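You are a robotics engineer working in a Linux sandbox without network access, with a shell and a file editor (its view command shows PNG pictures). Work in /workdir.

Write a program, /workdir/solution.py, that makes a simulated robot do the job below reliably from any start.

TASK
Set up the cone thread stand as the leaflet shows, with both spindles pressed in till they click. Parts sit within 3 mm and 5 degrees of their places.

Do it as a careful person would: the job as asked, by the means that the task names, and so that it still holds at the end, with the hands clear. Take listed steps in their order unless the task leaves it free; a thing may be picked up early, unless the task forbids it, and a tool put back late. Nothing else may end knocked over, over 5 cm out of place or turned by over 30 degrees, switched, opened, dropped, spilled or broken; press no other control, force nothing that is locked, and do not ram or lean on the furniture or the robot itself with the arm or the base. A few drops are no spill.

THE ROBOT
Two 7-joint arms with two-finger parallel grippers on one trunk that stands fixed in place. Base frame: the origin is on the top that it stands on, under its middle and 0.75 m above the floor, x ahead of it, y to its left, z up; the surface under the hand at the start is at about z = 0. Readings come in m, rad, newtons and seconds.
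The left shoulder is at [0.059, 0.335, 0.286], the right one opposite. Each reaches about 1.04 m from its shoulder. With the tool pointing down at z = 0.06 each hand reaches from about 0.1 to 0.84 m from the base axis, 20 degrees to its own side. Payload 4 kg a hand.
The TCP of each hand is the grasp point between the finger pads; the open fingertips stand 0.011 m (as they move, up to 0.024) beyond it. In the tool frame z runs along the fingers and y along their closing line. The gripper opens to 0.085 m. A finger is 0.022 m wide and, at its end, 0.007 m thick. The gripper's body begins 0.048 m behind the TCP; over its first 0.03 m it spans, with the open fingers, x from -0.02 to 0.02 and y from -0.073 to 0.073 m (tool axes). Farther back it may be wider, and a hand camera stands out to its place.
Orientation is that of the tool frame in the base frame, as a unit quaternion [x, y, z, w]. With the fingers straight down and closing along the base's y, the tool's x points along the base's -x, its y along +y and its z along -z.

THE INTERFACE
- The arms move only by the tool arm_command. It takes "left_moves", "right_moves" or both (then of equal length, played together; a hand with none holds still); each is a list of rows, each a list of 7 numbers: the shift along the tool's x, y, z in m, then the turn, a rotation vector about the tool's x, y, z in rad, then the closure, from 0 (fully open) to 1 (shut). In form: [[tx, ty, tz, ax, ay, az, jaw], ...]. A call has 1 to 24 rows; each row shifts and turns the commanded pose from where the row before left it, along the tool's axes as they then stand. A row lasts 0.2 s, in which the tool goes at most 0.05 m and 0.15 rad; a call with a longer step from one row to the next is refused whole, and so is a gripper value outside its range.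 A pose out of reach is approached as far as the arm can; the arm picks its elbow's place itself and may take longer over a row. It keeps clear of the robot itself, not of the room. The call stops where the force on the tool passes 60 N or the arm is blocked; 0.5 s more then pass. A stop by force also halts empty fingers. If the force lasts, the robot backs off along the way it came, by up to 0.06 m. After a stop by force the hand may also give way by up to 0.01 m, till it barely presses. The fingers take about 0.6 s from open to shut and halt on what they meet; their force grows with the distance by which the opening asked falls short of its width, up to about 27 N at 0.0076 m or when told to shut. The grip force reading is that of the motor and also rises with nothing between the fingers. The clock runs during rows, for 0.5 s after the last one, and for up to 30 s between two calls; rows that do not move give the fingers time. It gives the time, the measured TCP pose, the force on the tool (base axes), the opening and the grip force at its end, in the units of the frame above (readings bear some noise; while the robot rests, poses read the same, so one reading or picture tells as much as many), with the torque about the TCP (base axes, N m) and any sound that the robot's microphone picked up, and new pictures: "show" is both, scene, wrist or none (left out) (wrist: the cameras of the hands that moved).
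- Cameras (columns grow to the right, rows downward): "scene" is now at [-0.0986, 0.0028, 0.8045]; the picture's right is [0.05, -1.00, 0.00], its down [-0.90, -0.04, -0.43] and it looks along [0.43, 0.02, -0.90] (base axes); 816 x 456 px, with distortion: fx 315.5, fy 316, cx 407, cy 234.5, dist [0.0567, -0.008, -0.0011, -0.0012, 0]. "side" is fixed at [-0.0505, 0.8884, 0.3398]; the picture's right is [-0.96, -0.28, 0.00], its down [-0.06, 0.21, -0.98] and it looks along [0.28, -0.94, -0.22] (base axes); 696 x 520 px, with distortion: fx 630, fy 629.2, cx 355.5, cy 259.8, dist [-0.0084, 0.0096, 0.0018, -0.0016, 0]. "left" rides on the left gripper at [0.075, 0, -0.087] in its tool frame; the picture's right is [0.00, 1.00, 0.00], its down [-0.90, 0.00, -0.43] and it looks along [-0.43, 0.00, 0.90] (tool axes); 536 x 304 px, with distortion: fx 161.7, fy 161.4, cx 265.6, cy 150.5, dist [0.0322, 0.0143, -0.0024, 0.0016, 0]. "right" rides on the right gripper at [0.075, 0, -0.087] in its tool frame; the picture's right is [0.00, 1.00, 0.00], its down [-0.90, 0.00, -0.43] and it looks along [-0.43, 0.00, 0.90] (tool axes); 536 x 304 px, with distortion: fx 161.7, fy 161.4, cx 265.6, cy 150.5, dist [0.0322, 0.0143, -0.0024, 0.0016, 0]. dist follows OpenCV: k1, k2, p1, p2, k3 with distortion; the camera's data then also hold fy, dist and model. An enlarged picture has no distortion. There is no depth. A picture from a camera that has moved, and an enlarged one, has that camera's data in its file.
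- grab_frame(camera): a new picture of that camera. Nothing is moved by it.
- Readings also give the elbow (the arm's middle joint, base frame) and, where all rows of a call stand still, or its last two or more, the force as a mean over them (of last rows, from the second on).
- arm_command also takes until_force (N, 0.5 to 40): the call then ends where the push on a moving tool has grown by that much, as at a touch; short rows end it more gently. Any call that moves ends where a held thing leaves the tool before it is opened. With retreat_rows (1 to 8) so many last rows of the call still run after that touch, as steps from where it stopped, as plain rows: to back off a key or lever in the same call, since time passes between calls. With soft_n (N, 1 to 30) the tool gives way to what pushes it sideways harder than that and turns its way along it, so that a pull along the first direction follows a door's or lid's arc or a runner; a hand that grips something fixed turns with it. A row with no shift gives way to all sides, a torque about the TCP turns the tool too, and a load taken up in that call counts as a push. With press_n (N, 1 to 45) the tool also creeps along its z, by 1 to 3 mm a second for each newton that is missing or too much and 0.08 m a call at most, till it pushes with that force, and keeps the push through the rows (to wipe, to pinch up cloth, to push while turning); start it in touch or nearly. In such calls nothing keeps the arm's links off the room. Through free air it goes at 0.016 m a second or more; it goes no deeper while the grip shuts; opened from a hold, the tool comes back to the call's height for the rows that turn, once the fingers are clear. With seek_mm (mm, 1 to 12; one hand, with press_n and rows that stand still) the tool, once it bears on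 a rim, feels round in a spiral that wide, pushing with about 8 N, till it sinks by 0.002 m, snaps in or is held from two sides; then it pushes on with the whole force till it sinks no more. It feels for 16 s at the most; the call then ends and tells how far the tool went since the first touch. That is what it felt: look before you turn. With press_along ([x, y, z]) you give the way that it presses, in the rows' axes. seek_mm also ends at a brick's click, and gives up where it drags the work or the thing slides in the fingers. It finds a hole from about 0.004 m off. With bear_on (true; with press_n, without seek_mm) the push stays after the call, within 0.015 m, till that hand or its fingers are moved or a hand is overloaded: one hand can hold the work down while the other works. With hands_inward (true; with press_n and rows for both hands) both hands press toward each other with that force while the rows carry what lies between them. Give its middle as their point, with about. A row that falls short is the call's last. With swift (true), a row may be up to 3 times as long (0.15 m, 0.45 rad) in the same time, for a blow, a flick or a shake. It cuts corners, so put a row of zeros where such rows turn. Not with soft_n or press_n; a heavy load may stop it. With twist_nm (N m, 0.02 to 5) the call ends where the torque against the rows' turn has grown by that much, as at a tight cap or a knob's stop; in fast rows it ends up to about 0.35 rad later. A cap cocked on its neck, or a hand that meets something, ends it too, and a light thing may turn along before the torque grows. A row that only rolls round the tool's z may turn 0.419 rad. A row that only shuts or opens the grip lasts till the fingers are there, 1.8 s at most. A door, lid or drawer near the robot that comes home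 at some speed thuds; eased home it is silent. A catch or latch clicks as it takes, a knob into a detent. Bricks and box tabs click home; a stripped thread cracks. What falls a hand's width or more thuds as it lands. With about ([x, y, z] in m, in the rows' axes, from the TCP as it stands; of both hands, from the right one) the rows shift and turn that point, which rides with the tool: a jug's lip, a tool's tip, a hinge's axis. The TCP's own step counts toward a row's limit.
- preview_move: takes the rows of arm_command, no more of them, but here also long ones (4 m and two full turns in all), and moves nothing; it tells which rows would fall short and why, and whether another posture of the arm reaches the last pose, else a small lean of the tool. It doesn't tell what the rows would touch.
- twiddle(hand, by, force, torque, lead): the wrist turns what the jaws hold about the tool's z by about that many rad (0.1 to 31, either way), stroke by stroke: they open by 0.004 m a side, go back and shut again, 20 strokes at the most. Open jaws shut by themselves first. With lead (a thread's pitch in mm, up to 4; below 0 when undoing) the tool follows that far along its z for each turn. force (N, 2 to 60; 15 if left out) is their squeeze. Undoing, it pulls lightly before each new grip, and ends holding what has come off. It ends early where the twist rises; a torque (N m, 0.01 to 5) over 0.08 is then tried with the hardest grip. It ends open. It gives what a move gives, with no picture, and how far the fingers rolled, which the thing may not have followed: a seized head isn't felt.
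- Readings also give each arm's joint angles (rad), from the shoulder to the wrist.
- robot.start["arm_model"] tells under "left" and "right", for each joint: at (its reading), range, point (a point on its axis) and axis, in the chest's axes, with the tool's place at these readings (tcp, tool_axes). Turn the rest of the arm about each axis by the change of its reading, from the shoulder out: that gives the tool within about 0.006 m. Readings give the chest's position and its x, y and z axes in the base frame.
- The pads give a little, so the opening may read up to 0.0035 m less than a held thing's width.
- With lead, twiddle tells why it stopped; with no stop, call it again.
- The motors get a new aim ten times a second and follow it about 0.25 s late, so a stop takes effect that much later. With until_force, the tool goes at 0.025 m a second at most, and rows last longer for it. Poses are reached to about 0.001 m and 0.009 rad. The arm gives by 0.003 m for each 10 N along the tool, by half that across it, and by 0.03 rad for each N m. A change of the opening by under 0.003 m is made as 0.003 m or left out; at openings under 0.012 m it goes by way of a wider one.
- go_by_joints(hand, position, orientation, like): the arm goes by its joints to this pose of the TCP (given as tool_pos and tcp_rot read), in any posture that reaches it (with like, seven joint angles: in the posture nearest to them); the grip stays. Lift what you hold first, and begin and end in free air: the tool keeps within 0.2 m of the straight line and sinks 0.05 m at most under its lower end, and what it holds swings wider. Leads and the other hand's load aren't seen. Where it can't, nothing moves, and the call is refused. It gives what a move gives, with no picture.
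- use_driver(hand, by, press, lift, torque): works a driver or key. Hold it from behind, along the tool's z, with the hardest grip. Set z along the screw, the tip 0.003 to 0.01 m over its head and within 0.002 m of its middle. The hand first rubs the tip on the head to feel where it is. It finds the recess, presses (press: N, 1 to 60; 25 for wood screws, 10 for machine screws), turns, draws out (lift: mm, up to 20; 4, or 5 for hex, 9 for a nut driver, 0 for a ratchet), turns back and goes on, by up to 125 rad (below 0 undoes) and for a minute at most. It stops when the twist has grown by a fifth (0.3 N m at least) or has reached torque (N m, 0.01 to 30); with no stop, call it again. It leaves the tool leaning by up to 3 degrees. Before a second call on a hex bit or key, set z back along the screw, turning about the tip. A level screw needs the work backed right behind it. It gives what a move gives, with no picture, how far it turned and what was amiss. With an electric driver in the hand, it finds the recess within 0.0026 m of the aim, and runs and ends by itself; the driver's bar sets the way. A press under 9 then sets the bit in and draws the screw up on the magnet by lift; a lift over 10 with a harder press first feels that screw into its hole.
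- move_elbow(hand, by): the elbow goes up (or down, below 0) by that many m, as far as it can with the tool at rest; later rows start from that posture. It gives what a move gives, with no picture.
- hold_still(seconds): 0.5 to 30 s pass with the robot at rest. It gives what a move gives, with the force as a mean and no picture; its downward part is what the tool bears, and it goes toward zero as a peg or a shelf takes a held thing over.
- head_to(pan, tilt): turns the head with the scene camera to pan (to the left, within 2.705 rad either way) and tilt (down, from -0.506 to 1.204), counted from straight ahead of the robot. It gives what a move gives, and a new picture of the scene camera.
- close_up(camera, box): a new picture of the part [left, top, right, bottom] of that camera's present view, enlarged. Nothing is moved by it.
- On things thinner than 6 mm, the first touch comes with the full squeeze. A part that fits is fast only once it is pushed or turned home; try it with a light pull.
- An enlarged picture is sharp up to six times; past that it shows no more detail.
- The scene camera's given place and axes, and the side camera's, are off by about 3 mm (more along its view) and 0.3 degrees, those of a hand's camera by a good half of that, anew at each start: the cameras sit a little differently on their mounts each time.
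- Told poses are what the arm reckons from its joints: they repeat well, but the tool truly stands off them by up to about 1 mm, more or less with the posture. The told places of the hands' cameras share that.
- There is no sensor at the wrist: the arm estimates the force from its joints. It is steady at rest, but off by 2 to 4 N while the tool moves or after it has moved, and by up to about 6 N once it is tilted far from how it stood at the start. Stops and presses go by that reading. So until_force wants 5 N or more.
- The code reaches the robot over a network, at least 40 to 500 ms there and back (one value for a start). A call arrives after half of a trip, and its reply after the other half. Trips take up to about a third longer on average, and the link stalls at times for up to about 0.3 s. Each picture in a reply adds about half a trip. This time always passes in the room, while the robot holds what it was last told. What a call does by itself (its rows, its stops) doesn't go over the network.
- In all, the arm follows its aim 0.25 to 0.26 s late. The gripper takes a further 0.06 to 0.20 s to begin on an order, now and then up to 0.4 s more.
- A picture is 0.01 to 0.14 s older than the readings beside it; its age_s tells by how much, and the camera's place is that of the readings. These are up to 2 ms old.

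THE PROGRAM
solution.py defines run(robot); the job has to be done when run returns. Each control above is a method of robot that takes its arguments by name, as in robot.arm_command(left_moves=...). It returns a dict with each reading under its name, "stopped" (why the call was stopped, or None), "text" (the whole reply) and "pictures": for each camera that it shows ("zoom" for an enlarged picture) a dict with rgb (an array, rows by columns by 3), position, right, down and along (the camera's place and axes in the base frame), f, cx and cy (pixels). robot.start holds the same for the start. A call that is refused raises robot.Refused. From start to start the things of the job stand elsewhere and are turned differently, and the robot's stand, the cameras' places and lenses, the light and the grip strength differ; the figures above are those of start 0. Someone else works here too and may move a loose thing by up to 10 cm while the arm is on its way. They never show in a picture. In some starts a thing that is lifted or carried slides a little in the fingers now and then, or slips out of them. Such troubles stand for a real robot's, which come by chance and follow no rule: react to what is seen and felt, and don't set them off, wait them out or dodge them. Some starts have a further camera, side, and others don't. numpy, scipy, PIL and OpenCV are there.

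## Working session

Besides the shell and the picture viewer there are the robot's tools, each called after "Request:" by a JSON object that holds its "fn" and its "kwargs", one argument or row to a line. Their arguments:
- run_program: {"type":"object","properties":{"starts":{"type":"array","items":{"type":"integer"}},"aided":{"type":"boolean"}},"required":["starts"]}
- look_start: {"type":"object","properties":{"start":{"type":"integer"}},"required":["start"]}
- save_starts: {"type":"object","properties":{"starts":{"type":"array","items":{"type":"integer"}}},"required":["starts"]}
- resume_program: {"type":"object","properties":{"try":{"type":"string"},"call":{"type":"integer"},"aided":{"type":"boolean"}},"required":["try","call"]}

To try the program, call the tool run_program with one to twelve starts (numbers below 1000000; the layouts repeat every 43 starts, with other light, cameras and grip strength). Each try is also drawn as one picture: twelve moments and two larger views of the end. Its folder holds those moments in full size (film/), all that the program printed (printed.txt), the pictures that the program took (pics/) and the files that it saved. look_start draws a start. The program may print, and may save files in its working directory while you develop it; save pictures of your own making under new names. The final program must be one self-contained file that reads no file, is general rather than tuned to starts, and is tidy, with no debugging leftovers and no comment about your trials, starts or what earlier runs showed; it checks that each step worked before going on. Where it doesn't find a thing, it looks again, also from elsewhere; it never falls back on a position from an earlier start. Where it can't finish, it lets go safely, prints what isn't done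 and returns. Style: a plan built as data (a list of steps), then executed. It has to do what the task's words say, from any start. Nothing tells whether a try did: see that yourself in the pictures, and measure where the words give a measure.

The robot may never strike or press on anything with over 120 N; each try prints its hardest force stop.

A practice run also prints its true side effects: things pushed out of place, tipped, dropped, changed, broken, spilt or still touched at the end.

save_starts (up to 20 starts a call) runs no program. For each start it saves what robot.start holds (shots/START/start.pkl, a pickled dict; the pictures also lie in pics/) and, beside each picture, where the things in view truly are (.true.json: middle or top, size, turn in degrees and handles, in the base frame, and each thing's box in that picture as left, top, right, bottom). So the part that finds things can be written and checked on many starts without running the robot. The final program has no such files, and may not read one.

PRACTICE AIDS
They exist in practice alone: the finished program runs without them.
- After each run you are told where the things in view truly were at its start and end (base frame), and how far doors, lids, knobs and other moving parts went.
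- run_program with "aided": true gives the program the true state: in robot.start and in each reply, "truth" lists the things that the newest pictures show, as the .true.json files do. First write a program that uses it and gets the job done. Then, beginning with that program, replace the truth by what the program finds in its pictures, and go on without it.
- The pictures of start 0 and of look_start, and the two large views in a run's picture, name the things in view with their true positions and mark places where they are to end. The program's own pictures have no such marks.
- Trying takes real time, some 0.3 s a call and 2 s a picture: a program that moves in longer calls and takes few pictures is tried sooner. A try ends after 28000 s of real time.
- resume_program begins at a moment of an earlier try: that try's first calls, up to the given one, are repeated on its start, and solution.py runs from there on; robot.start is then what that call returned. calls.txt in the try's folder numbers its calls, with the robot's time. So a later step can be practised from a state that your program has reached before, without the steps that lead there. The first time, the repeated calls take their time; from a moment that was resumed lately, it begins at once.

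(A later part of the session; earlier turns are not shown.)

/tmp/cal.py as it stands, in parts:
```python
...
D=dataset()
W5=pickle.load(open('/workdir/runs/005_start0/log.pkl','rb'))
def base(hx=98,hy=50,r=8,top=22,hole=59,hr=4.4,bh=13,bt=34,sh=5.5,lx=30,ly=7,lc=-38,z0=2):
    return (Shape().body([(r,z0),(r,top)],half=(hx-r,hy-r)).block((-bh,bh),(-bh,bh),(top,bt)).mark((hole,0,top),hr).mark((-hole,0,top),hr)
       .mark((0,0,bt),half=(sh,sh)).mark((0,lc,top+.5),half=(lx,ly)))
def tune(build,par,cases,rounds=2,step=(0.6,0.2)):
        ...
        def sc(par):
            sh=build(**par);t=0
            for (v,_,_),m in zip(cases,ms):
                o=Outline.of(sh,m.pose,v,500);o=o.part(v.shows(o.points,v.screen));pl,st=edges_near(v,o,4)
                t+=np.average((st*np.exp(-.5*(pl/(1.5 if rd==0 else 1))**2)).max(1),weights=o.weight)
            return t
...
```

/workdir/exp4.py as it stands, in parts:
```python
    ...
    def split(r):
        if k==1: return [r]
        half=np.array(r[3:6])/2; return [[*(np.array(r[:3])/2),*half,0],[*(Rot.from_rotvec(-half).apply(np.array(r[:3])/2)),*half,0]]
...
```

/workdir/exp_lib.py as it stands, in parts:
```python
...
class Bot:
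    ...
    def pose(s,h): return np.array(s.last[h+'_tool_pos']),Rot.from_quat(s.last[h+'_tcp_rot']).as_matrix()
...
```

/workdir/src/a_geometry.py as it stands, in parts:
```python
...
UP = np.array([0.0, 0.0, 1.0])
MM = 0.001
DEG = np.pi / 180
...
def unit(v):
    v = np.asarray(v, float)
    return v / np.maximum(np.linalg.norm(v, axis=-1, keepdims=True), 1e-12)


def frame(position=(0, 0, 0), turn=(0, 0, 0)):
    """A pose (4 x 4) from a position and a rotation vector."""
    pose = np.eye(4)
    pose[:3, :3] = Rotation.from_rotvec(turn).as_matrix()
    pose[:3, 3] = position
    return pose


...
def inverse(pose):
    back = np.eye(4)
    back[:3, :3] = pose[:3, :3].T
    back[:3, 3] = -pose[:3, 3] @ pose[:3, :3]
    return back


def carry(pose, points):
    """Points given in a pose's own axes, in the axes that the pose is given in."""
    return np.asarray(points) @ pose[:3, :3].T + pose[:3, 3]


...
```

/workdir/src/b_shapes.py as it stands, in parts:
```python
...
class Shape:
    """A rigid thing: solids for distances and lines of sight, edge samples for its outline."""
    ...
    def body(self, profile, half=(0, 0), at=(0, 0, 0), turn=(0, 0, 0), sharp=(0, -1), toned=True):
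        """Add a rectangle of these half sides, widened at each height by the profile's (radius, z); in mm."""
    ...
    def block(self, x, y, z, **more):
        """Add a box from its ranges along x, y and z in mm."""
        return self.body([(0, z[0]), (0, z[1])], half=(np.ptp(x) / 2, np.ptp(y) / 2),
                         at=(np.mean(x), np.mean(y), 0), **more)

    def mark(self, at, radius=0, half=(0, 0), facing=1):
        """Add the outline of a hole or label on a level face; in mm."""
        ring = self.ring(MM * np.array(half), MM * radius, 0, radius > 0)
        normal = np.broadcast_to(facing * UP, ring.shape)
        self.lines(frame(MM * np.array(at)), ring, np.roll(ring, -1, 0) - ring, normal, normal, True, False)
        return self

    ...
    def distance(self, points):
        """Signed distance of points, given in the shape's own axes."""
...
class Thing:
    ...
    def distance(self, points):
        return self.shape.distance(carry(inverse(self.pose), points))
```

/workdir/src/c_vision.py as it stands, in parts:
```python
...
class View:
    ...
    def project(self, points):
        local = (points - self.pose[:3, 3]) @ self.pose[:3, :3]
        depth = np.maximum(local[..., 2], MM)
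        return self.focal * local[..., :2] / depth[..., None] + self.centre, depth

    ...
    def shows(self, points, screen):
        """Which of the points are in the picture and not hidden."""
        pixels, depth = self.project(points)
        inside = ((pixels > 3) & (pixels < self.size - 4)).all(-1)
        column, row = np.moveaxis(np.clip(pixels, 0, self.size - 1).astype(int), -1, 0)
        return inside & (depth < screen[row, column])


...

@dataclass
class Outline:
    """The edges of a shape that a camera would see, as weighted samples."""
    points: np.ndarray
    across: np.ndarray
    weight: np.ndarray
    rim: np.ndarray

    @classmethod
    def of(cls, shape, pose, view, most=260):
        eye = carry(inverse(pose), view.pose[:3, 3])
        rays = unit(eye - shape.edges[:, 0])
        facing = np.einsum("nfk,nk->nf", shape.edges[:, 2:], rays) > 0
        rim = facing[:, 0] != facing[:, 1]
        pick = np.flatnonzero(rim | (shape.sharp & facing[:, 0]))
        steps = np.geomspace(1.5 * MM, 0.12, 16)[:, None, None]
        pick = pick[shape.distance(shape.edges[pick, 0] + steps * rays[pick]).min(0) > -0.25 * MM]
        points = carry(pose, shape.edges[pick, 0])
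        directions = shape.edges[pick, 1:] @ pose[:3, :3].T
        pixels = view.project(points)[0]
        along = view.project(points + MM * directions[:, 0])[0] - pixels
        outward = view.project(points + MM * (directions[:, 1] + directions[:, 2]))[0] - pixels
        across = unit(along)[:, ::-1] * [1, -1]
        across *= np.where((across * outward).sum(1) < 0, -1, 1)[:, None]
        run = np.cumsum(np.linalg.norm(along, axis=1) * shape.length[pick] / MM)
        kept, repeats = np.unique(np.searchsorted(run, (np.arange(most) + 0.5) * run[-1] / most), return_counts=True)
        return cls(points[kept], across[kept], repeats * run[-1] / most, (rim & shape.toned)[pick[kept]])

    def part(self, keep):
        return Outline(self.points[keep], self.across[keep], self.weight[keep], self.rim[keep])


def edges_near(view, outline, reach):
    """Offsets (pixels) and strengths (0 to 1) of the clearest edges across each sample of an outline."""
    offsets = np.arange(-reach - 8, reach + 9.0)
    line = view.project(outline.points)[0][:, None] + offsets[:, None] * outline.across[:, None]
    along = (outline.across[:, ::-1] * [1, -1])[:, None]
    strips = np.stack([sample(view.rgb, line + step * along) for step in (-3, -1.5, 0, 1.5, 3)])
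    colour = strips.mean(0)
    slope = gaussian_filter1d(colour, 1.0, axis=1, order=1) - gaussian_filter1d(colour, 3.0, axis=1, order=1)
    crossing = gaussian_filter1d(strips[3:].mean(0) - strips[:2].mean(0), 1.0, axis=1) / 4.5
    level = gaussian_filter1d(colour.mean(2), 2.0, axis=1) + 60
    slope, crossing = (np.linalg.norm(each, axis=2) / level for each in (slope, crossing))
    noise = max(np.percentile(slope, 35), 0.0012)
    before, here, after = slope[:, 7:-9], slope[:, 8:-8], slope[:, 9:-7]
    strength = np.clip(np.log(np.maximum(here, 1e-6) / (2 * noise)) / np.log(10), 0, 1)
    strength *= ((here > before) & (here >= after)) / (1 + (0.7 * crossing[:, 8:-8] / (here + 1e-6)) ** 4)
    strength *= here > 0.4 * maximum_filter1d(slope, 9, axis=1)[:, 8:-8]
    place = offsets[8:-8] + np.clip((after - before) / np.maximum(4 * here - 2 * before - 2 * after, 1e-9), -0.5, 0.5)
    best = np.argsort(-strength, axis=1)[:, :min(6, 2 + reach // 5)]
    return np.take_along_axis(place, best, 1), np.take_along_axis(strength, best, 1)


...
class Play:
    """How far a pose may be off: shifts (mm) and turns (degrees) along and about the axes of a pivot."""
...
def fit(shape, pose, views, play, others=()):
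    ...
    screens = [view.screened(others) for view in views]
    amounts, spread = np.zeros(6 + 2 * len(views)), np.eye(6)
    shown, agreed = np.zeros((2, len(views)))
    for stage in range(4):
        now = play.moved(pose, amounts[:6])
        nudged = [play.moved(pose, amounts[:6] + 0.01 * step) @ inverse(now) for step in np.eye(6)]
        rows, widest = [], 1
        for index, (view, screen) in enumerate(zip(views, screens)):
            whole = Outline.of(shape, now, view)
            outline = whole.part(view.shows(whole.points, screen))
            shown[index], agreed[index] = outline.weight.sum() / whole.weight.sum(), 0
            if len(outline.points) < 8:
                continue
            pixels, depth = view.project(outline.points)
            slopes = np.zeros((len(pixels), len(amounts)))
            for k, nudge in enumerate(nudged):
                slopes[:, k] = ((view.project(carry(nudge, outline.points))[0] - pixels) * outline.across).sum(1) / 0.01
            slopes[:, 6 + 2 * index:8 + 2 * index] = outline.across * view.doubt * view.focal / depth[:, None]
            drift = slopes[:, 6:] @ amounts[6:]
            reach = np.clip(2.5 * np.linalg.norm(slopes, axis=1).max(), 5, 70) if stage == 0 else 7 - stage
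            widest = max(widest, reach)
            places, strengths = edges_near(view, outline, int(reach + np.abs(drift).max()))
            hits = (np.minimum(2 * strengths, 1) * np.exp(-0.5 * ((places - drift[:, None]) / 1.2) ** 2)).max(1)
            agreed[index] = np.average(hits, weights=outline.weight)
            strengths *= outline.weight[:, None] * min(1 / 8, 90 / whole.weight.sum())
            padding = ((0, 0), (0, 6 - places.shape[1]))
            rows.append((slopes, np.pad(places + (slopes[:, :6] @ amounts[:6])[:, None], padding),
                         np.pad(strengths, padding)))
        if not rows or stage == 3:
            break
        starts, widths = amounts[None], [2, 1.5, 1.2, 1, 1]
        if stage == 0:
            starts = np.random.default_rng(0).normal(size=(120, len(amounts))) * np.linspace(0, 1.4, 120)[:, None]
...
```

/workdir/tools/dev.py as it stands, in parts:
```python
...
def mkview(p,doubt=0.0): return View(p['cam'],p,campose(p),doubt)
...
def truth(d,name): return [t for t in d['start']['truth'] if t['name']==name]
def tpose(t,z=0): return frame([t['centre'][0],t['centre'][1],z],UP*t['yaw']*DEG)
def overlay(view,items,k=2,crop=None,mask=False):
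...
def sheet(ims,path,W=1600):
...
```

View /tmp/o.png

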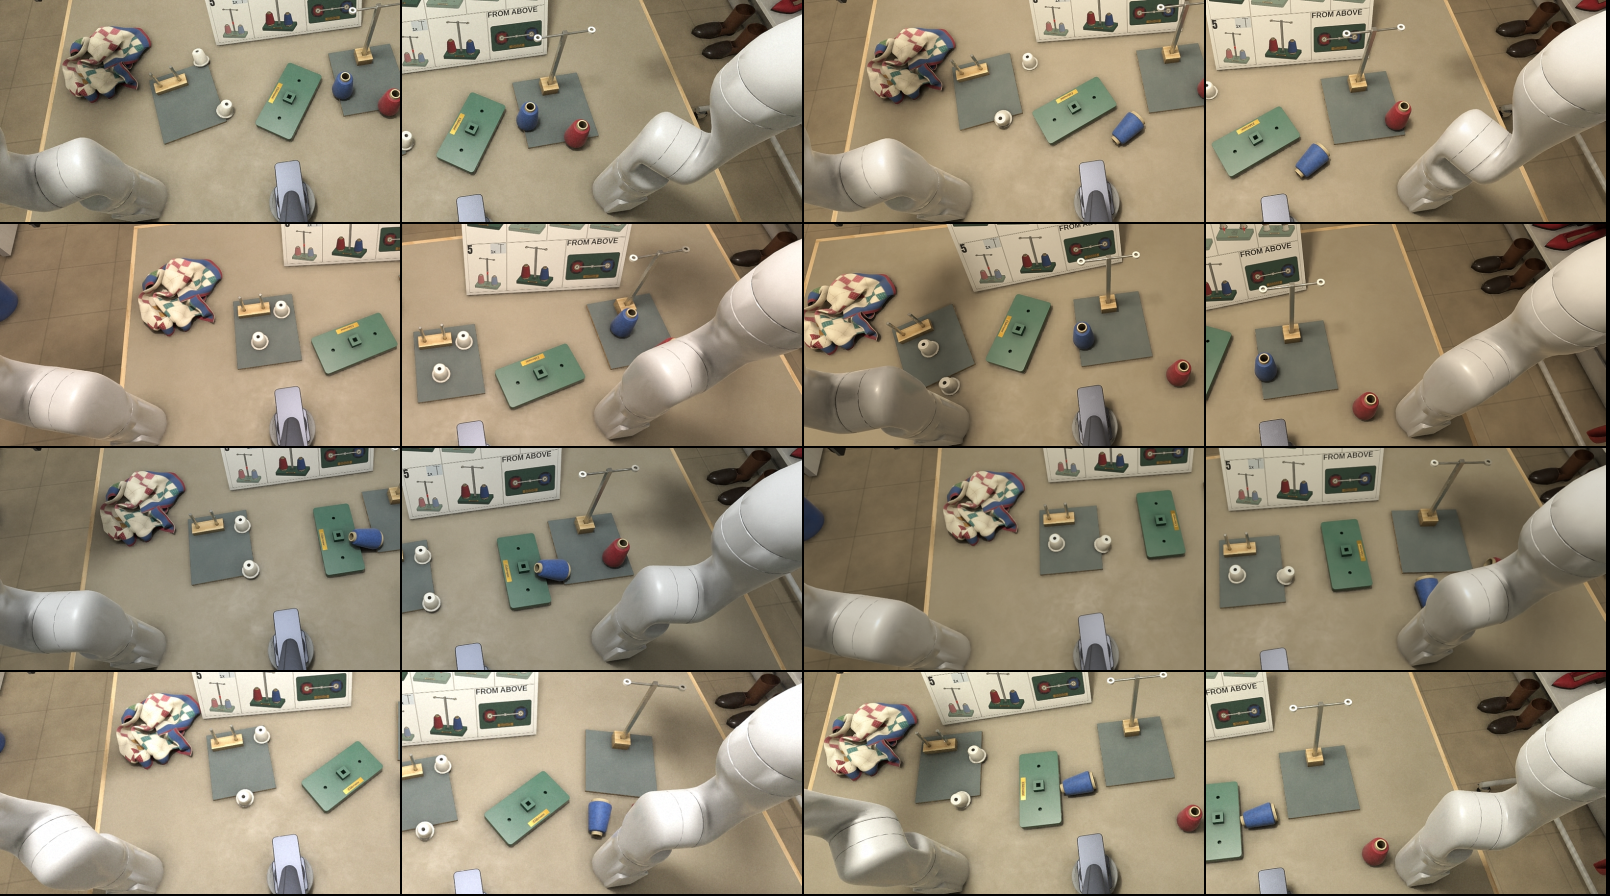

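```bash
cd /workdir && cp /tmp/cal.py tools/cal.py && cat > /tmp/c2.py <<'E'
__name__='x'
exec(open('/workdir/tools/cal.py').read())
cases=[]
for s,d in list(D.items())[:9]:
    if s==24: continue
    P=tpose(truth(d,'thread stand base')[0])
    for p in d['views']:
        if p['tag']=='thread stand base': cases.append((mkview(p),P,Play((3,3,3),(.4,.4,.6),P)))
P=frame([0.286,0.059,0],UP*-107*DEG)
for p in W5[:6]: cases.append((mkview(p),P,Play((2,2,2),(.4,.4,.6),P)))
t=time.time()
par,ms=tune(base,dict(hx=98,hy=50,r=8.2,top=20,hole=58,hr=4.3,bh=13,bt=34,sh=5.4,lx=30,ly=6,lc=-40,z0=0),cases)
print(time.time()-t)
print(np.array([(m.pose[:3,3]-c[1][:3,3])*1000 for m,c in zip(ms,cases)]).mean(0))
sh=base(**par)
bad=np.argsort([m.quality for m in ms])[:2]
sheet([overlay(cases[i][0],[(sh,ms[i].pose,(255,0,255))],k,20) for i,k in((bad[0],1),(bad[1],1),(-2,2),(-1,2))],'/tmp/o.png')
E
python3 /tmp/c2.py
```

```text
quality [0.96 0.91 0.86 0.87 0.89 0.76 0.86 0.88 0.89 0.95 0.93 0.74 0.93 0.92 0.95 0.42 0.89 0.88 0.89 0.94 0.7  0.89 0.9  0.73 0.84 0.45 0.83 0.83 0.82 0.82]
{'hx': 98, 'hy': 50, 'r': 8.4, 'top': 20, 'hole': 58.2, 'hr': 4.1, 'bh': 13, 'bt': 34, 'sh': 5.4, 'lx': 30, 'ly': 6.2, 'lc': -40, 'z0': 0.6} 0.7396036986927121
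quality [0.96 0.93 0.87 0.87 0.93 0.77 0.88 0.92 0.91 0.94 0.94 0.75 0.93 0.93 0.95 0.43 0.92 0.91 0.9  0.95 0.73 0.91 0.9  0.73 0.86 0.5  0.83 0.85 0.83 0.87]
{'hx': 98, 'hy': 50, 'r': 8.4, 'top': 20, 'hole': 58.2, 'hr': 4.1, 'bh': 13, 'bt': 34, 'sh': 5.4, 'lx': 30, 'ly': 6.2, 'lc': -40, 'z0': 0.8} 0.7102520647970036
11.744913339614868
[-0.054  0.482 -1.66 ]
```

View /tmp/o.png

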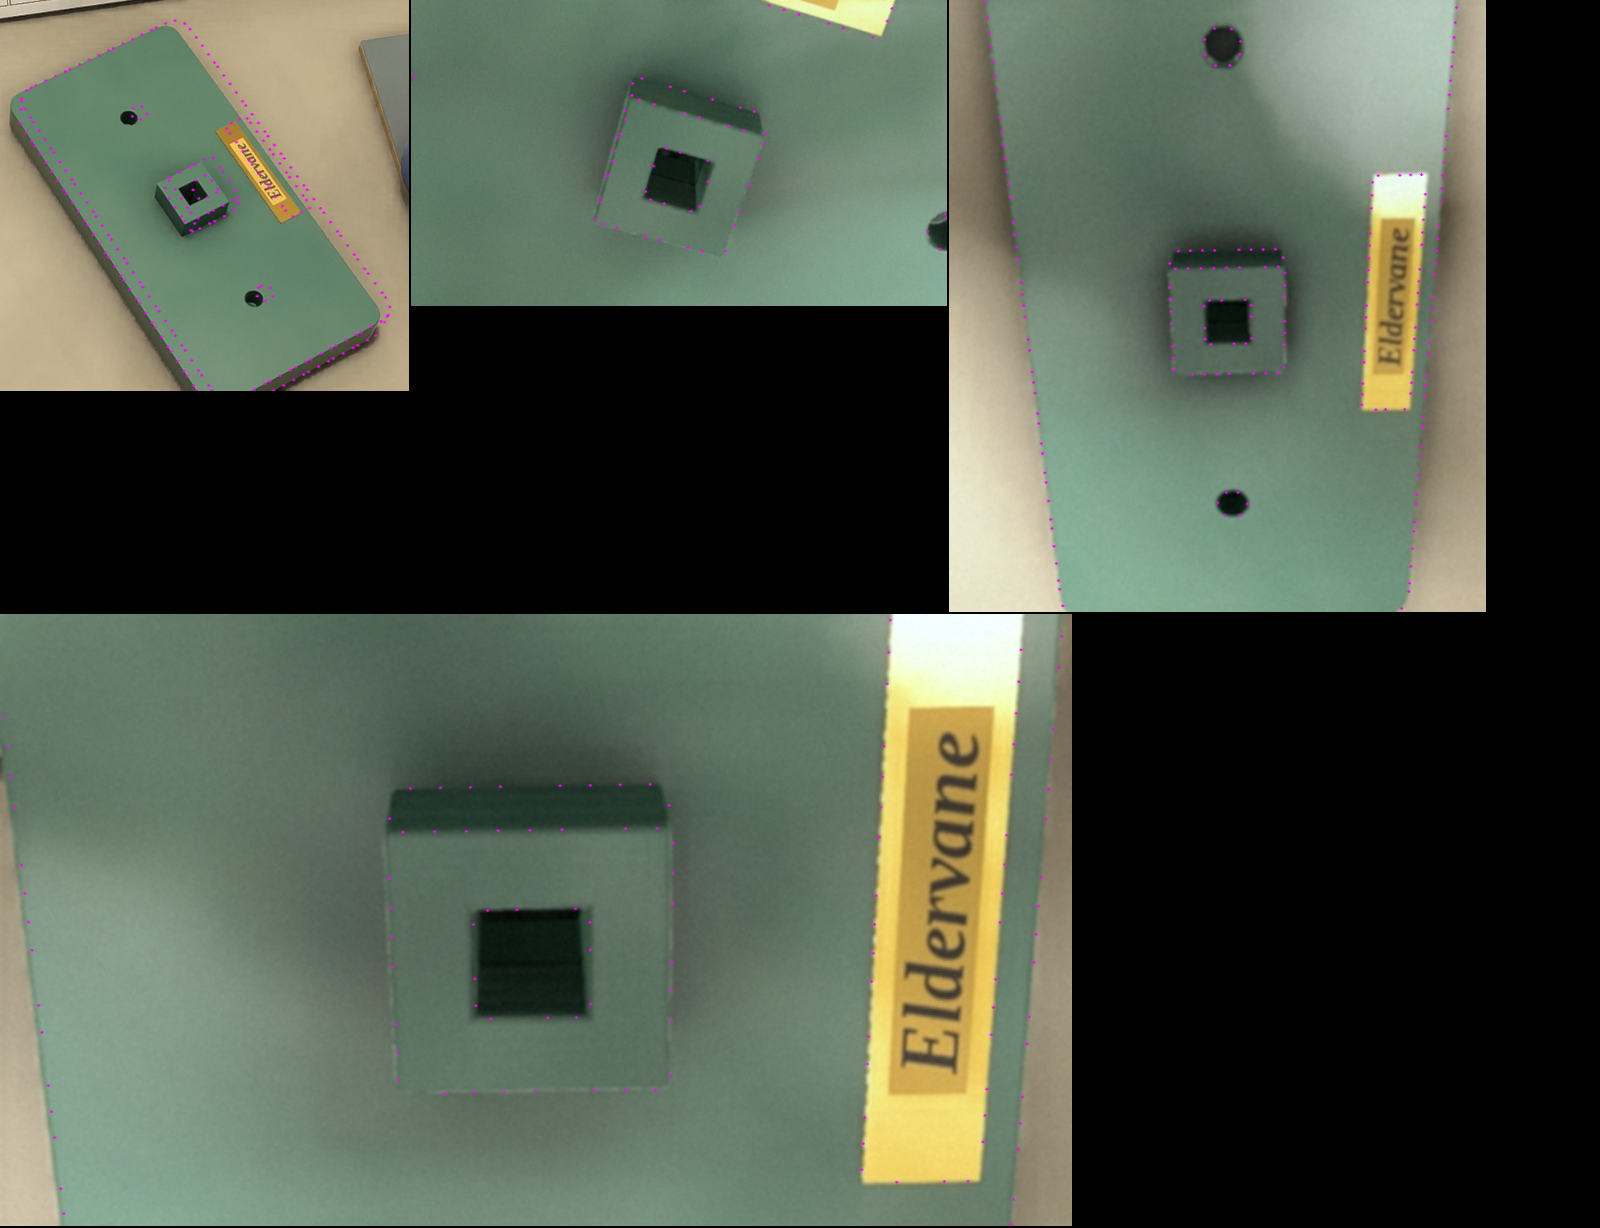

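```bash
cd /workdir && python3 - <<'E'
import re
s=open('src/c_vision.py').read()
a=s.index('@dataclass\nclass Outline');b=s.index('def edges_near')
s=s[:a]+'''@dataclass
class Outline:
    """The edges of a shape that a camera would see, as weighted samples, and their share of the whole."""
    points: np.ndarray
    across: np.ndarray
    weight: np.ndarray
    rim: np.ndarray
    shown: float

    @classmethod
    def of(cls, shape, pose, view, screen=None, most=260):
        eye = carry(inverse(pose), view.pose[:3, 3])
        rays = unit(eye - shape.edges[:, 0])
        facing = np.einsum("nfk,nk->nf", shape.edges[:, 2:], rays) > 0
        rim = facing[:, 0] != facing[:, 1]
        pick = np.flatnonzero(rim | (shape.sharp & facing[:, 0]))
        steps = np.geomspace(1.5 * MM, 0.12, 16)[:, None, None]
        pick = pick[shape.distance(shape.edges[pick, 0] + steps * rays[pick]).min(0) > -0.25 * MM]
        points = carry(pose, shape.edges[pick, 0])
        directions = shape.edges[pick, 1:] @ pose[:3, :3].T
        pixels = view.project(points)[0]
        along = view.project(points + MM * directions[:, 0])[0] - pixels
        outward = view.project(points + MM * (directions[:, 1] + directions[:, 2]))[0] - pixels
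        across = unit(along)[:, ::-1] * [1, -1]
        across *= np.where((across * outward).sum(1) < 0, -1, 1)[:, None]
        lengths = np.linalg.norm(along, axis=1) * shape.length[pick] / MM
        run = np.cumsum(lengths if screen is None else lengths * view.shows(points, screen))
        total = run[-1] if len(run) else 0.0
        marks = (np.arange(most if total else 0) + 0.5) * total / most
        kept, repeats = np.unique(np.searchsorted(run, marks), return_counts=True)
        return cls(points[kept], across[kept], repeats * total / most, (rim & shape.toned)[pick[kept]],
                   total / max(lengths.sum(), 1))


'''+s[b:]
s=s.replace('''            whole = Outline.of(shape, now, view)
            outline = whole.part(view.shows(whole.points, screen))
            shown[index], agreed[index] = outline.weight.sum() / whole.weight.sum(), 0
''','''            outline = Outline.of(shape, now, view, screen)
            shown[index], agreed[index] = outline.shown, 0
''').replace("90 / whole.weight.sum()","90 / outline.weight.sum()")
open('src/c_vision.py','w').write(s)
s=open('tools/cal.py').read()
s=s.replace("o=Outline.of(sh,m.pose,v,500);o=o.part(v.shows(o.points,v.screen));","o=Outline.of(sh,m.pose,v,v.screen,500);")
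open('tools/cal.py','w').write(s)
E
cat > /tmp/c3.py <<'E'
__name__='x'
exec(open('/workdir/tools/cal.py').read())
W6=pickle.load(open('/workdir/runs/006_start0/log.pkl','rb'));W7=pickle.load(open('/workdir/runs/007_start0/log.pkl','rb'))
ims=[W5[6]['rgb'],W5[8]['rgb'],W6[8]['rgb'],W6[9]['rgb'],W7[4]['rgb'],W7[6]['rgb'],W5[7]['rgb'],W5[9]['rgb'],D[4]['views'][5]['rgb']]
sheet([cv2.resize(i,None,fx=530/i.shape[1],fy=530/i.shape[1]) for i in ims],'/tmp/o.png')
E
python3 /tmp/c3.py
```

```text
(no output)
```

View /tmp/o.png

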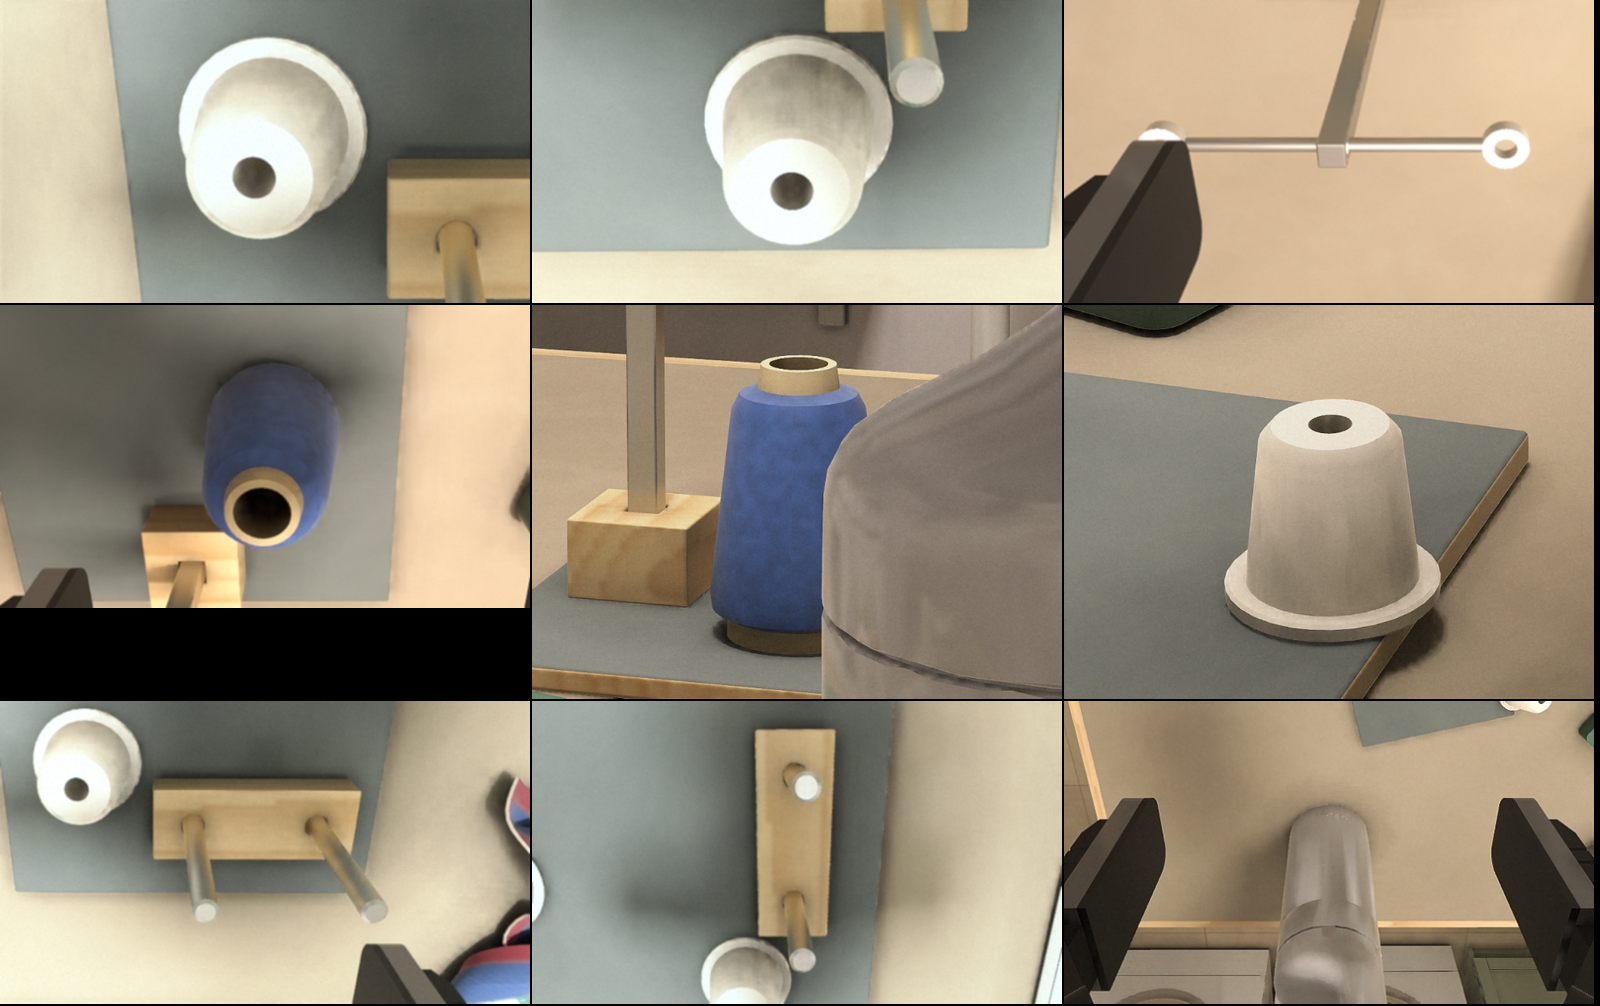

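```bash
cd /workdir && cat > /tmp/c3.py <<'E'
__name__='x'
exec(open('/workdir/tools/cal.py').read())
W6=pickle.load(open('/workdir/runs/006_start0/log.pkl','rb'));W7=pickle.load(open('/workdir/runs/007_start0/log.pkl','rb'))
ims=[]
def go(build,par,cases,show,k=1,**kw):
    par,ms=tune(build,par,cases,**kw);sh=build(**par)
    print('offsets',np.array([(m.pose[:3,3]-c[1][:3,3])*1000 for m,c in zip(ms,cases)]).mean(0))
    for i in show: ims.append(overlay(cases[i][0],[(sh,ms[i].pose,(255,0,255))],k,10))
    return par,ms
def case(p,P,s=3,t=.3): return (mkview(p),P,Play((s,s,s),(t,t,t),P))
def holder(f,r0,r1,z1,r2,h): return Shape().body([(22,0),(22,f),(r0,f),(r1,z1),(r2,37)],sharp=(0,1,2,-1)).mark((0,0,37),h)
P=frame([.288,.242,.008]);Q=frame([.176,.29,.008])
go(holder,dict(f=3,r0=17.5,r1=14.6,z1=34,r2=12,h=4.4),[case(W5[6],P),case(W5[8],P),case(W7[6],Q),case(W5[7],P)],[0,2])
def cone(r0,ra,za,zb,r1,z1,r2,z2,r3,r4,h): return Shape().body([(r0,0),(ra,za),(24,za),(27,zb),(r1,z1),(r2,z2),(r3,z2),(r4,85)],sharp=(0,1,6,-1)).mark((0,0,85),h)
P=frame([.254,-.159,.008]);cs=[case(W6[9],P),case(W7[4],P),case(W7[5],frame([.069,-.235,0]))]
for s in (4,11,20,38,41):
    d=D[s];t=[t for t in truth(d,'thread cone') if t['tilt']<1 and t['foot_top_z'][0]>0.005][0]
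    cs+=[case(p,tpose(t,.008),5) for p in d['views'] if p['tag']=='thread cone board']
go(cone,dict(r0=22.2,ra=21.5,za=8,zb=12,r1=20.5,z1=71,r2=16.5,z2=75,r3=12.5,r4=11.8,h=9.15),cs,[0,1])
def mast(z,r,e,ro,ri,t,ze): 
    s=Shape().block((-5,5),(-5,5),(0,225)).body([(r,ro-e),(r,e-ro)],at=(0,0,z),turn=(0,np.pi/2,0),sharp=())
    for x in(-e,e): s.body([(ro,ze-t),(ro,ze+t)],at=(x,0,0)).mark((x,0,ze+t),ri)
    return s
cs=[case(W6[8],frame([.315,-.195,.008],UP*-90*DEG),2,.5)]
for s in (4,5,11,20,27,36,38,41):
    d=D[s];t=truth(d,'guide mast')[0]
    cs+=[case(p,tpose(t,.008),5,1) for p in d['views'] if p['tag']=='tile' and p['cam']=='right']
go(mast,dict(z=219,r=2,e=59,ro=7,ri=3,t=2,ze=219),cs,[0])
def fingers(g,t,hw,tip,l): 
    s=Shape()
    for y in(-g-t/2,g+t/2): s.block((-hw,hw),(y-t/2,y+t/2),(tip-l,tip))
    return s
cs=[]
for s,d in D.items():
    for p in d['views']:
        if p['tag']=='fingers':
            T=np.eye(4);T[:3,3],T[:3,:3]=p['pose'][p['cam']];cs.append((mkview(p),T,Play((2,2,2),(.1,.1,.1),T)))
par,ms=go(fingers,dict(g=42.6,t=6.5,hw=11,tip=10.5,l=37.5),cs,[0,5])
o=np.array([(inverse(c[1])@m.pose)[:3,3]*1000 for m,c in zip(ms,cs)]);print(o.mean(0),o.std(0))
sheet(ims,'/tmp/o.png')
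E
python3 /tmp/c3.py
```

```text
quality [0.76 0.75 0.68 0.73]
{'f': 3, 'r0': 17.5, 'r1': 14.6, 'z1': 33.8, 'r2': 12, 'h': 4.4} 0.6961623393751959
quality [0.77 0.76 0.72 0.73]
{'f': 3, 'r0': 17.5, 'r1': 14.6, 'z1': 33.8, 'r2': 12, 'h': 4.4} 0.649498078904291
offsets [-0.688  1.293  0.987]
quality [0.66 0.55 0.33 0.69 0.26 0.78 0.79 0.65]
{'r0': 22.2, 'ra': 21.5, 'za': 8, 'zb': 11.2, 'r1': 20.5, 'z1': 71, 'r2': 18.1, 'z2': 74.6, 'r3': 11.3, 'r4': 11.4, 'h': 8.75} 0.5120546917715688
quality [0.74 0.57 0.35 0.75 0.23 0.82 0.86 0.73]
{'r0': 22.2, 'ra': 21.3, 'za': 8.2, 'zb': 11.2, 'r1': 20.5, 'z1': 70.2, 'r2': 17.5, 'z2': 75.2, 'r3': 11.3, 'r4': 11.4, 'h': 8.75} 0.49139699701493433
offsets [ 0.173  0.091 -0.697]
quality [0.67 0.56 0.63 0.66 0.24 0.58 0.64 0.54 0.59]
{'z': 219, 'r': 1.6, 'e': 58.8, 'ro': 8.0, 'ri': 3, 't': 2.8, 'ze': 219} 0.4959895701712036
quality [0.64 0.65 0.72 0.76 0.24 0.74 0.69 0.54 0.67]
{'z': 218.6, 'r': 1.8, 'e': 58.8, 'ro': 8.0, 'ri': 3.4, 't': 2.4, 'ze': 219.2} 0.4666910474894002
offsets [ 1.062  0.377 -1.821]
quality [0.7  0.69 0.66 0.72 0.69 0.63 0.64 0.7  0.69 0.73 0.72 0.7  0.6  0.72 0.67 0.72 0.57 0.72 0.73 0.74 0.63 0.59 0.63 0.62 0.64 0.72 0.67 0.73]
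{'g': 42.6, 't': 6.5, 'hw': 11, 'tip': 10.5, 'l': 37.5} 0.629258645014053
quality [0.7  0.69 0.66 0.72 0.69 0.63 0.64 0.7  0.69 0.73 0.72 0.7  0.6  0.72 0.67 0.72 0.57 0.72 0.73 0.74 0.63 0.59 0.63 0.62 0.64 0.72 0.67 0.73]
{'g': 42.6, 't': 6.5, 'hw': 11, 'tip': 10.5, 'l': 37.5} 0.5996011306180467
offsets [ 0.534 -0.2   -0.404]
[0.534 0.199 0.403] [1.489 1.003 1.596]
```

View /tmp/o.png

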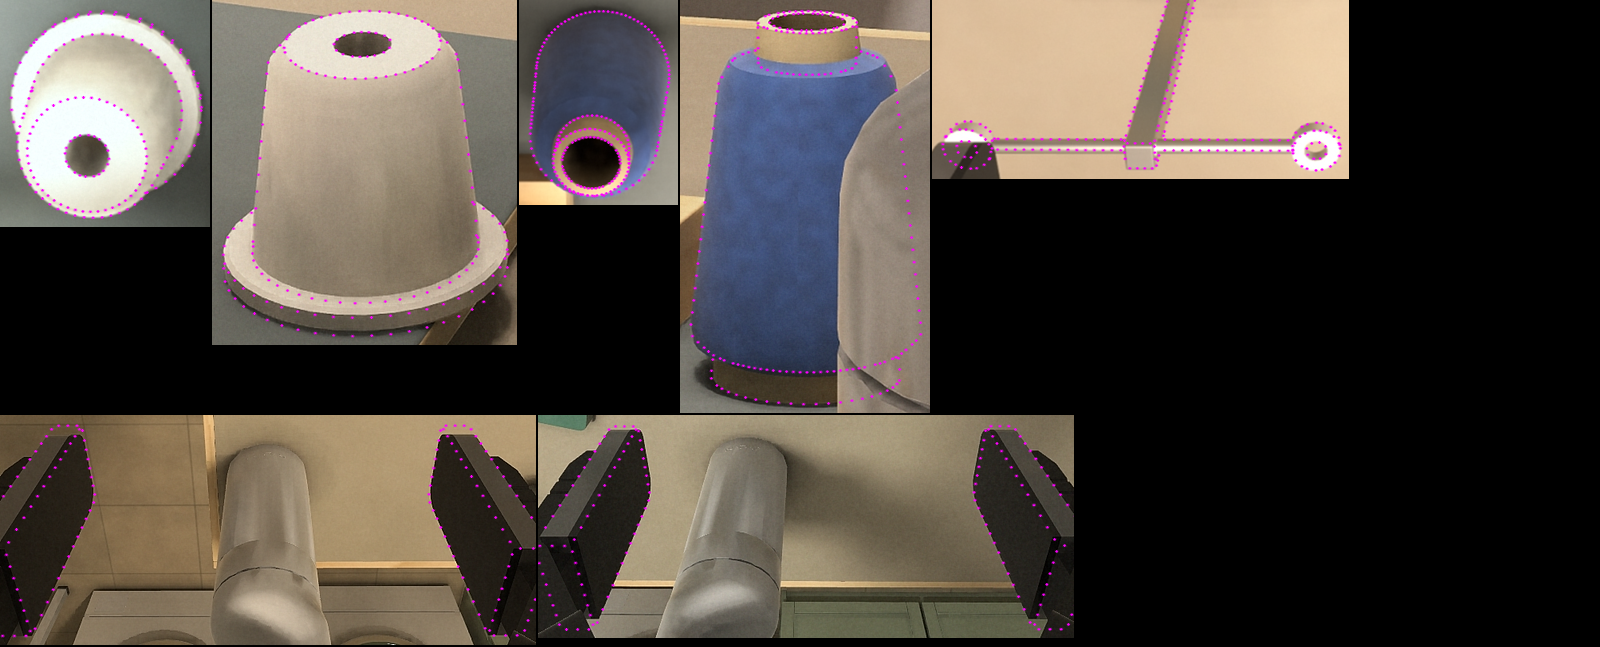

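```bash
cd /workdir && cat > /tmp/c4.py <<'E'
exec(open('/tmp/c3.py').read().split('def holder')[0])
def fingers(g,t,hw,tip,r,l=46): 
    s=Shape()
    for y in(-g-t/2,g+t/2): s.body([(r,-t/2),(r,t/2)],half=(hw-r,l/2-r),at=(0,y,tip-l/2),turn=(np.pi/2,0,0))
    return s
cs=[]
for s,d in D.items():
    for p in d['views']:
        if p['tag']=='fingers':
            T=np.eye(4);T[:3,3],T[:3,:3]=p['pose'][p['cam']];cs.append((mkview(p),T,Play((2,2,2),(.1,.1,.1),T)))
par,ms=go(fingers,dict(g=42.6,t=7,hw=11,tip=10.5,r=4),cs,[0,5],rounds=3)
o=np.array([(inverse(c[1])@m.pose)[:3,3]*1000 for m,c in zip(ms,cs)]);print(o.mean(0),o.std(0))
def board(hx,hy,x0,x1,y0,y1,h): return Shape().block((-hx,hx),(-hy,hy),(0,8)).block((x0,x1),(y0,y1),(8,h))
for nm,par in(('spindle board',dict(hx=80,hy=95,x0=-64,x1=14,y0=41,y1=69,h=24)),('thread cone board',dict(hx=90,hy=95,x0=-20,x1=20,y0=42,y1=78,h=34))):
    cs=[]
    for s,d in D.items():
        P=tpose(truth(d,nm)[0]);cs+=[(mkview(p,.004),P,Play((2,2,2),(.3,.3,.6),P)) for p in d['views'] if p['tag']==nm]
    go(board,par,cs[:10],[0],step=(1,.4))
def leaf(y0,z0,y1,z1,hx):
    L=np.hypot(y1-y0,z1-z0);a=np.arctan2(z1-z0,y1-y0)
    return Shape().body([(0,-3),(0,0)],half=(hx,L/2),at=(0,(y0+y1)/2,(z0+z1)/2),turn=(a,0,0))
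cs=[]
for s,d in D.items():
    p=dict(d['views'][0]);K=np.array([[p['f'],0,p['cx']],[0,p['fy'],p['cy']],[0,0,1]]);K2=K.copy();K2[1,1]=p['f']
    p['rgb']=cv2.undistort(p['rgb'],K,np.array(p['dist']),None,K2)
    P=tpose(truth(d,'thread stand leaflet')[0]);cs.append((mkview(p,.003),P,Play((2,2,1),(.1,.1,.5),P)))
import pickle;pickle.dump([(c[0].rgb.astype(np.uint8),c[0].pose,c[0].focal,c[0].centre,c[1]) for c in cs],open('/tmp/leafcs.pkl','wb'))
sh=leaf(-96,2,60,265,210)
for i in (0,3): ims.append(overlay(cs[i][0],[(sh,cs[i][1],(255,0,255))],3,40))
sheet(ims,'/tmp/o.png')
E
python3 /tmp/c4.py
```

```text
quality [0.6  0.67 0.56 0.66 0.59 0.56 0.65 0.66 0.63 0.67 0.55 0.62 0.63 0.59 0.64 0.69 0.51 0.59 0.6  0.67 0.53 0.59 0.54 0.53 0.58 0.6  0.63 0.65]
{'g': 42.6, 't': 6.6, 'hw': 11, 'tip': 10.5, 'r': 4} 0.6050969013727724
quality [0.69 0.67 0.62 0.72 0.71 0.7  0.62 0.65 0.65 0.75 0.65 0.68 0.63 0.7  0.67 0.73 0.61 0.7  0.69 0.73 0.6  0.66 0.59 0.6  0.67 0.72 0.62 0.74]
{'g': 42.6, 't': 6.6, 'hw': 11, 'tip': 10.5, 'r': 4.4} 0.5990739096267576
quality [0.68 0.7  0.64 0.73 0.68 0.62 0.66 0.66 0.66 0.76 0.66 0.68 0.63 0.71 0.66 0.76 0.62 0.69 0.65 0.76 0.61 0.68 0.6  0.63 0.66 0.7  0.65 0.73]
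{'g': 42.6, 't': 6.6, 'hw': 11, 'tip': 10.5, 'r': 4.6} 0.6083493728969752
offsets [ 0.458 -0.17   0.044]
[ 0.458  0.169 -0.044] [1.461 1.035 1.863]
quality [0.77 0.7  0.74 0.75 0.81 0.72 0.63 0.77 0.81 0.71]
{'hx': 80, 'hy': 95, 'x0': -67, 'x1': 16.2, 'y0': 41.4, 'y1': 74, 'h': 24} 0.3645373987188736
quality [0.83 0.7  0.74 0.77 0.84 0.72 0.67 0.73 0.82 0.76]
{'hx': 80, 'hy': 95, 'x0': -67.6, 'x1': 16.2, 'y0': 41.8, 'y1': 74.4, 'h': 24} 0.28734119919794904
offsets [ 0.822  0.403 -1.855]
quality [0.79 0.7  0.66 0.82 0.56 0.76 0.81 0.72 0.87 0.73]
{'hx': 88.6, 'hy': 96, 'x0': -19, 'x1': 20, 'y0': 42.4, 'y1': 79.4, 'h': 33} 0.396083741341805
quality [0.69 0.62 0.6  0.79 0.49 0.7  0.78 0.66 0.76 0.67]
{'hx': 88.6, 'hy': 96.6, 'x0': -18.4, 'x1': 21, 'y0': 42.4, 'y1': 79.4, 'h': 33} 0.32920330767783806
offsets [ 0.317  0.307 -0.849]
```

View /tmp/o.png

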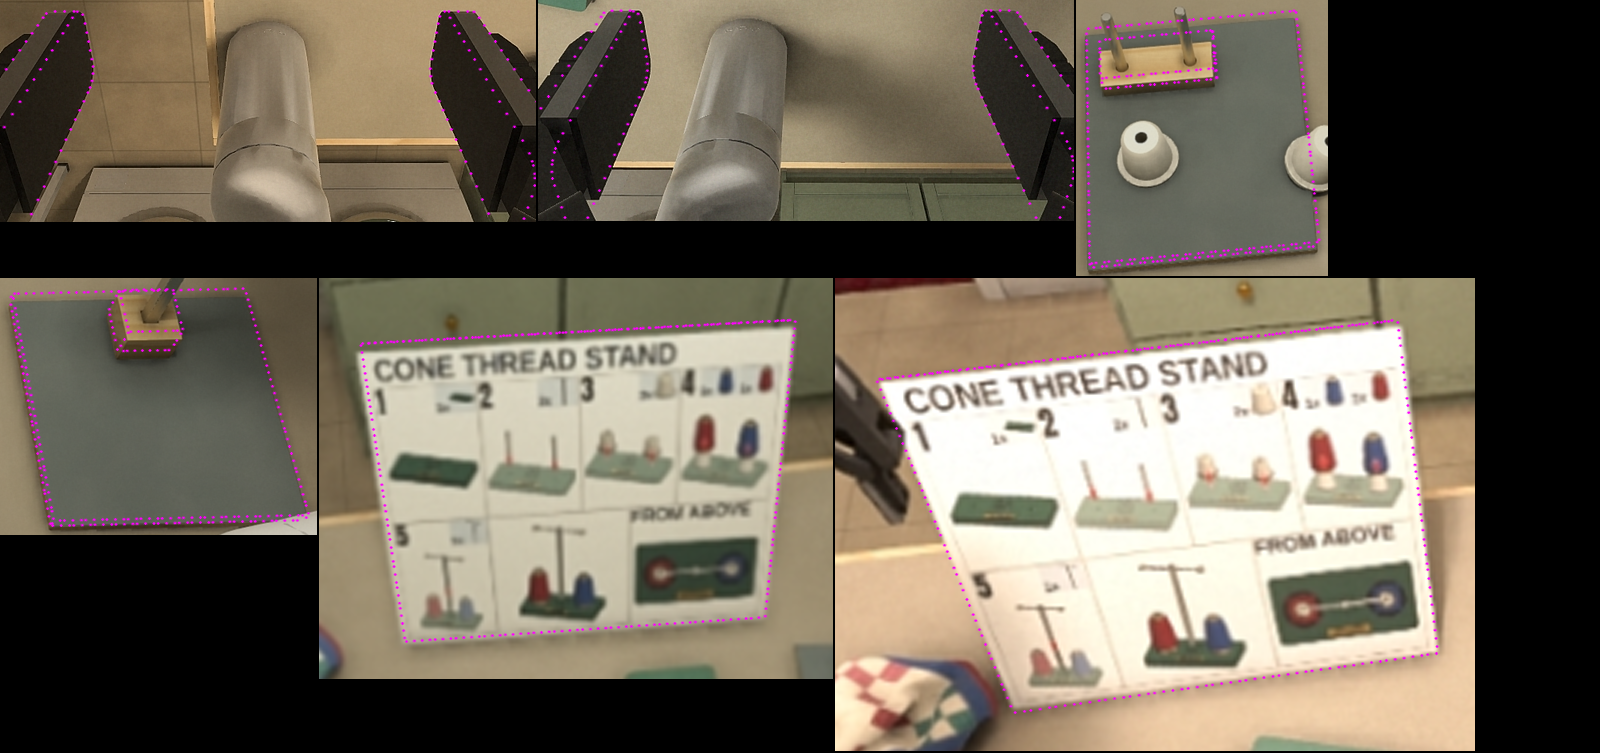

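```bash
cd /workdir && cat > /tmp/c5.py <<'E'
exec(open('/tmp/c4.py').read().split('par,ms=go(fingers')[0])
sh=fingers(42.6,6.6,11,10.5,4.6)
for i in (0,5):
    c=cs[i];m=fit(sh,c[1],[c[0]],c[2]);v=c[0];v.rgb=255*(v.rgb/255)**.5
    o=overlay(v,[(sh,m.pose,(255,0,255))],3);ims+=[o[250:,:380],o[250:,-380:]]
sheet(ims,'/tmp/o.png')
E
python3 /tmp/c5.py
```

```text
(no output)
```

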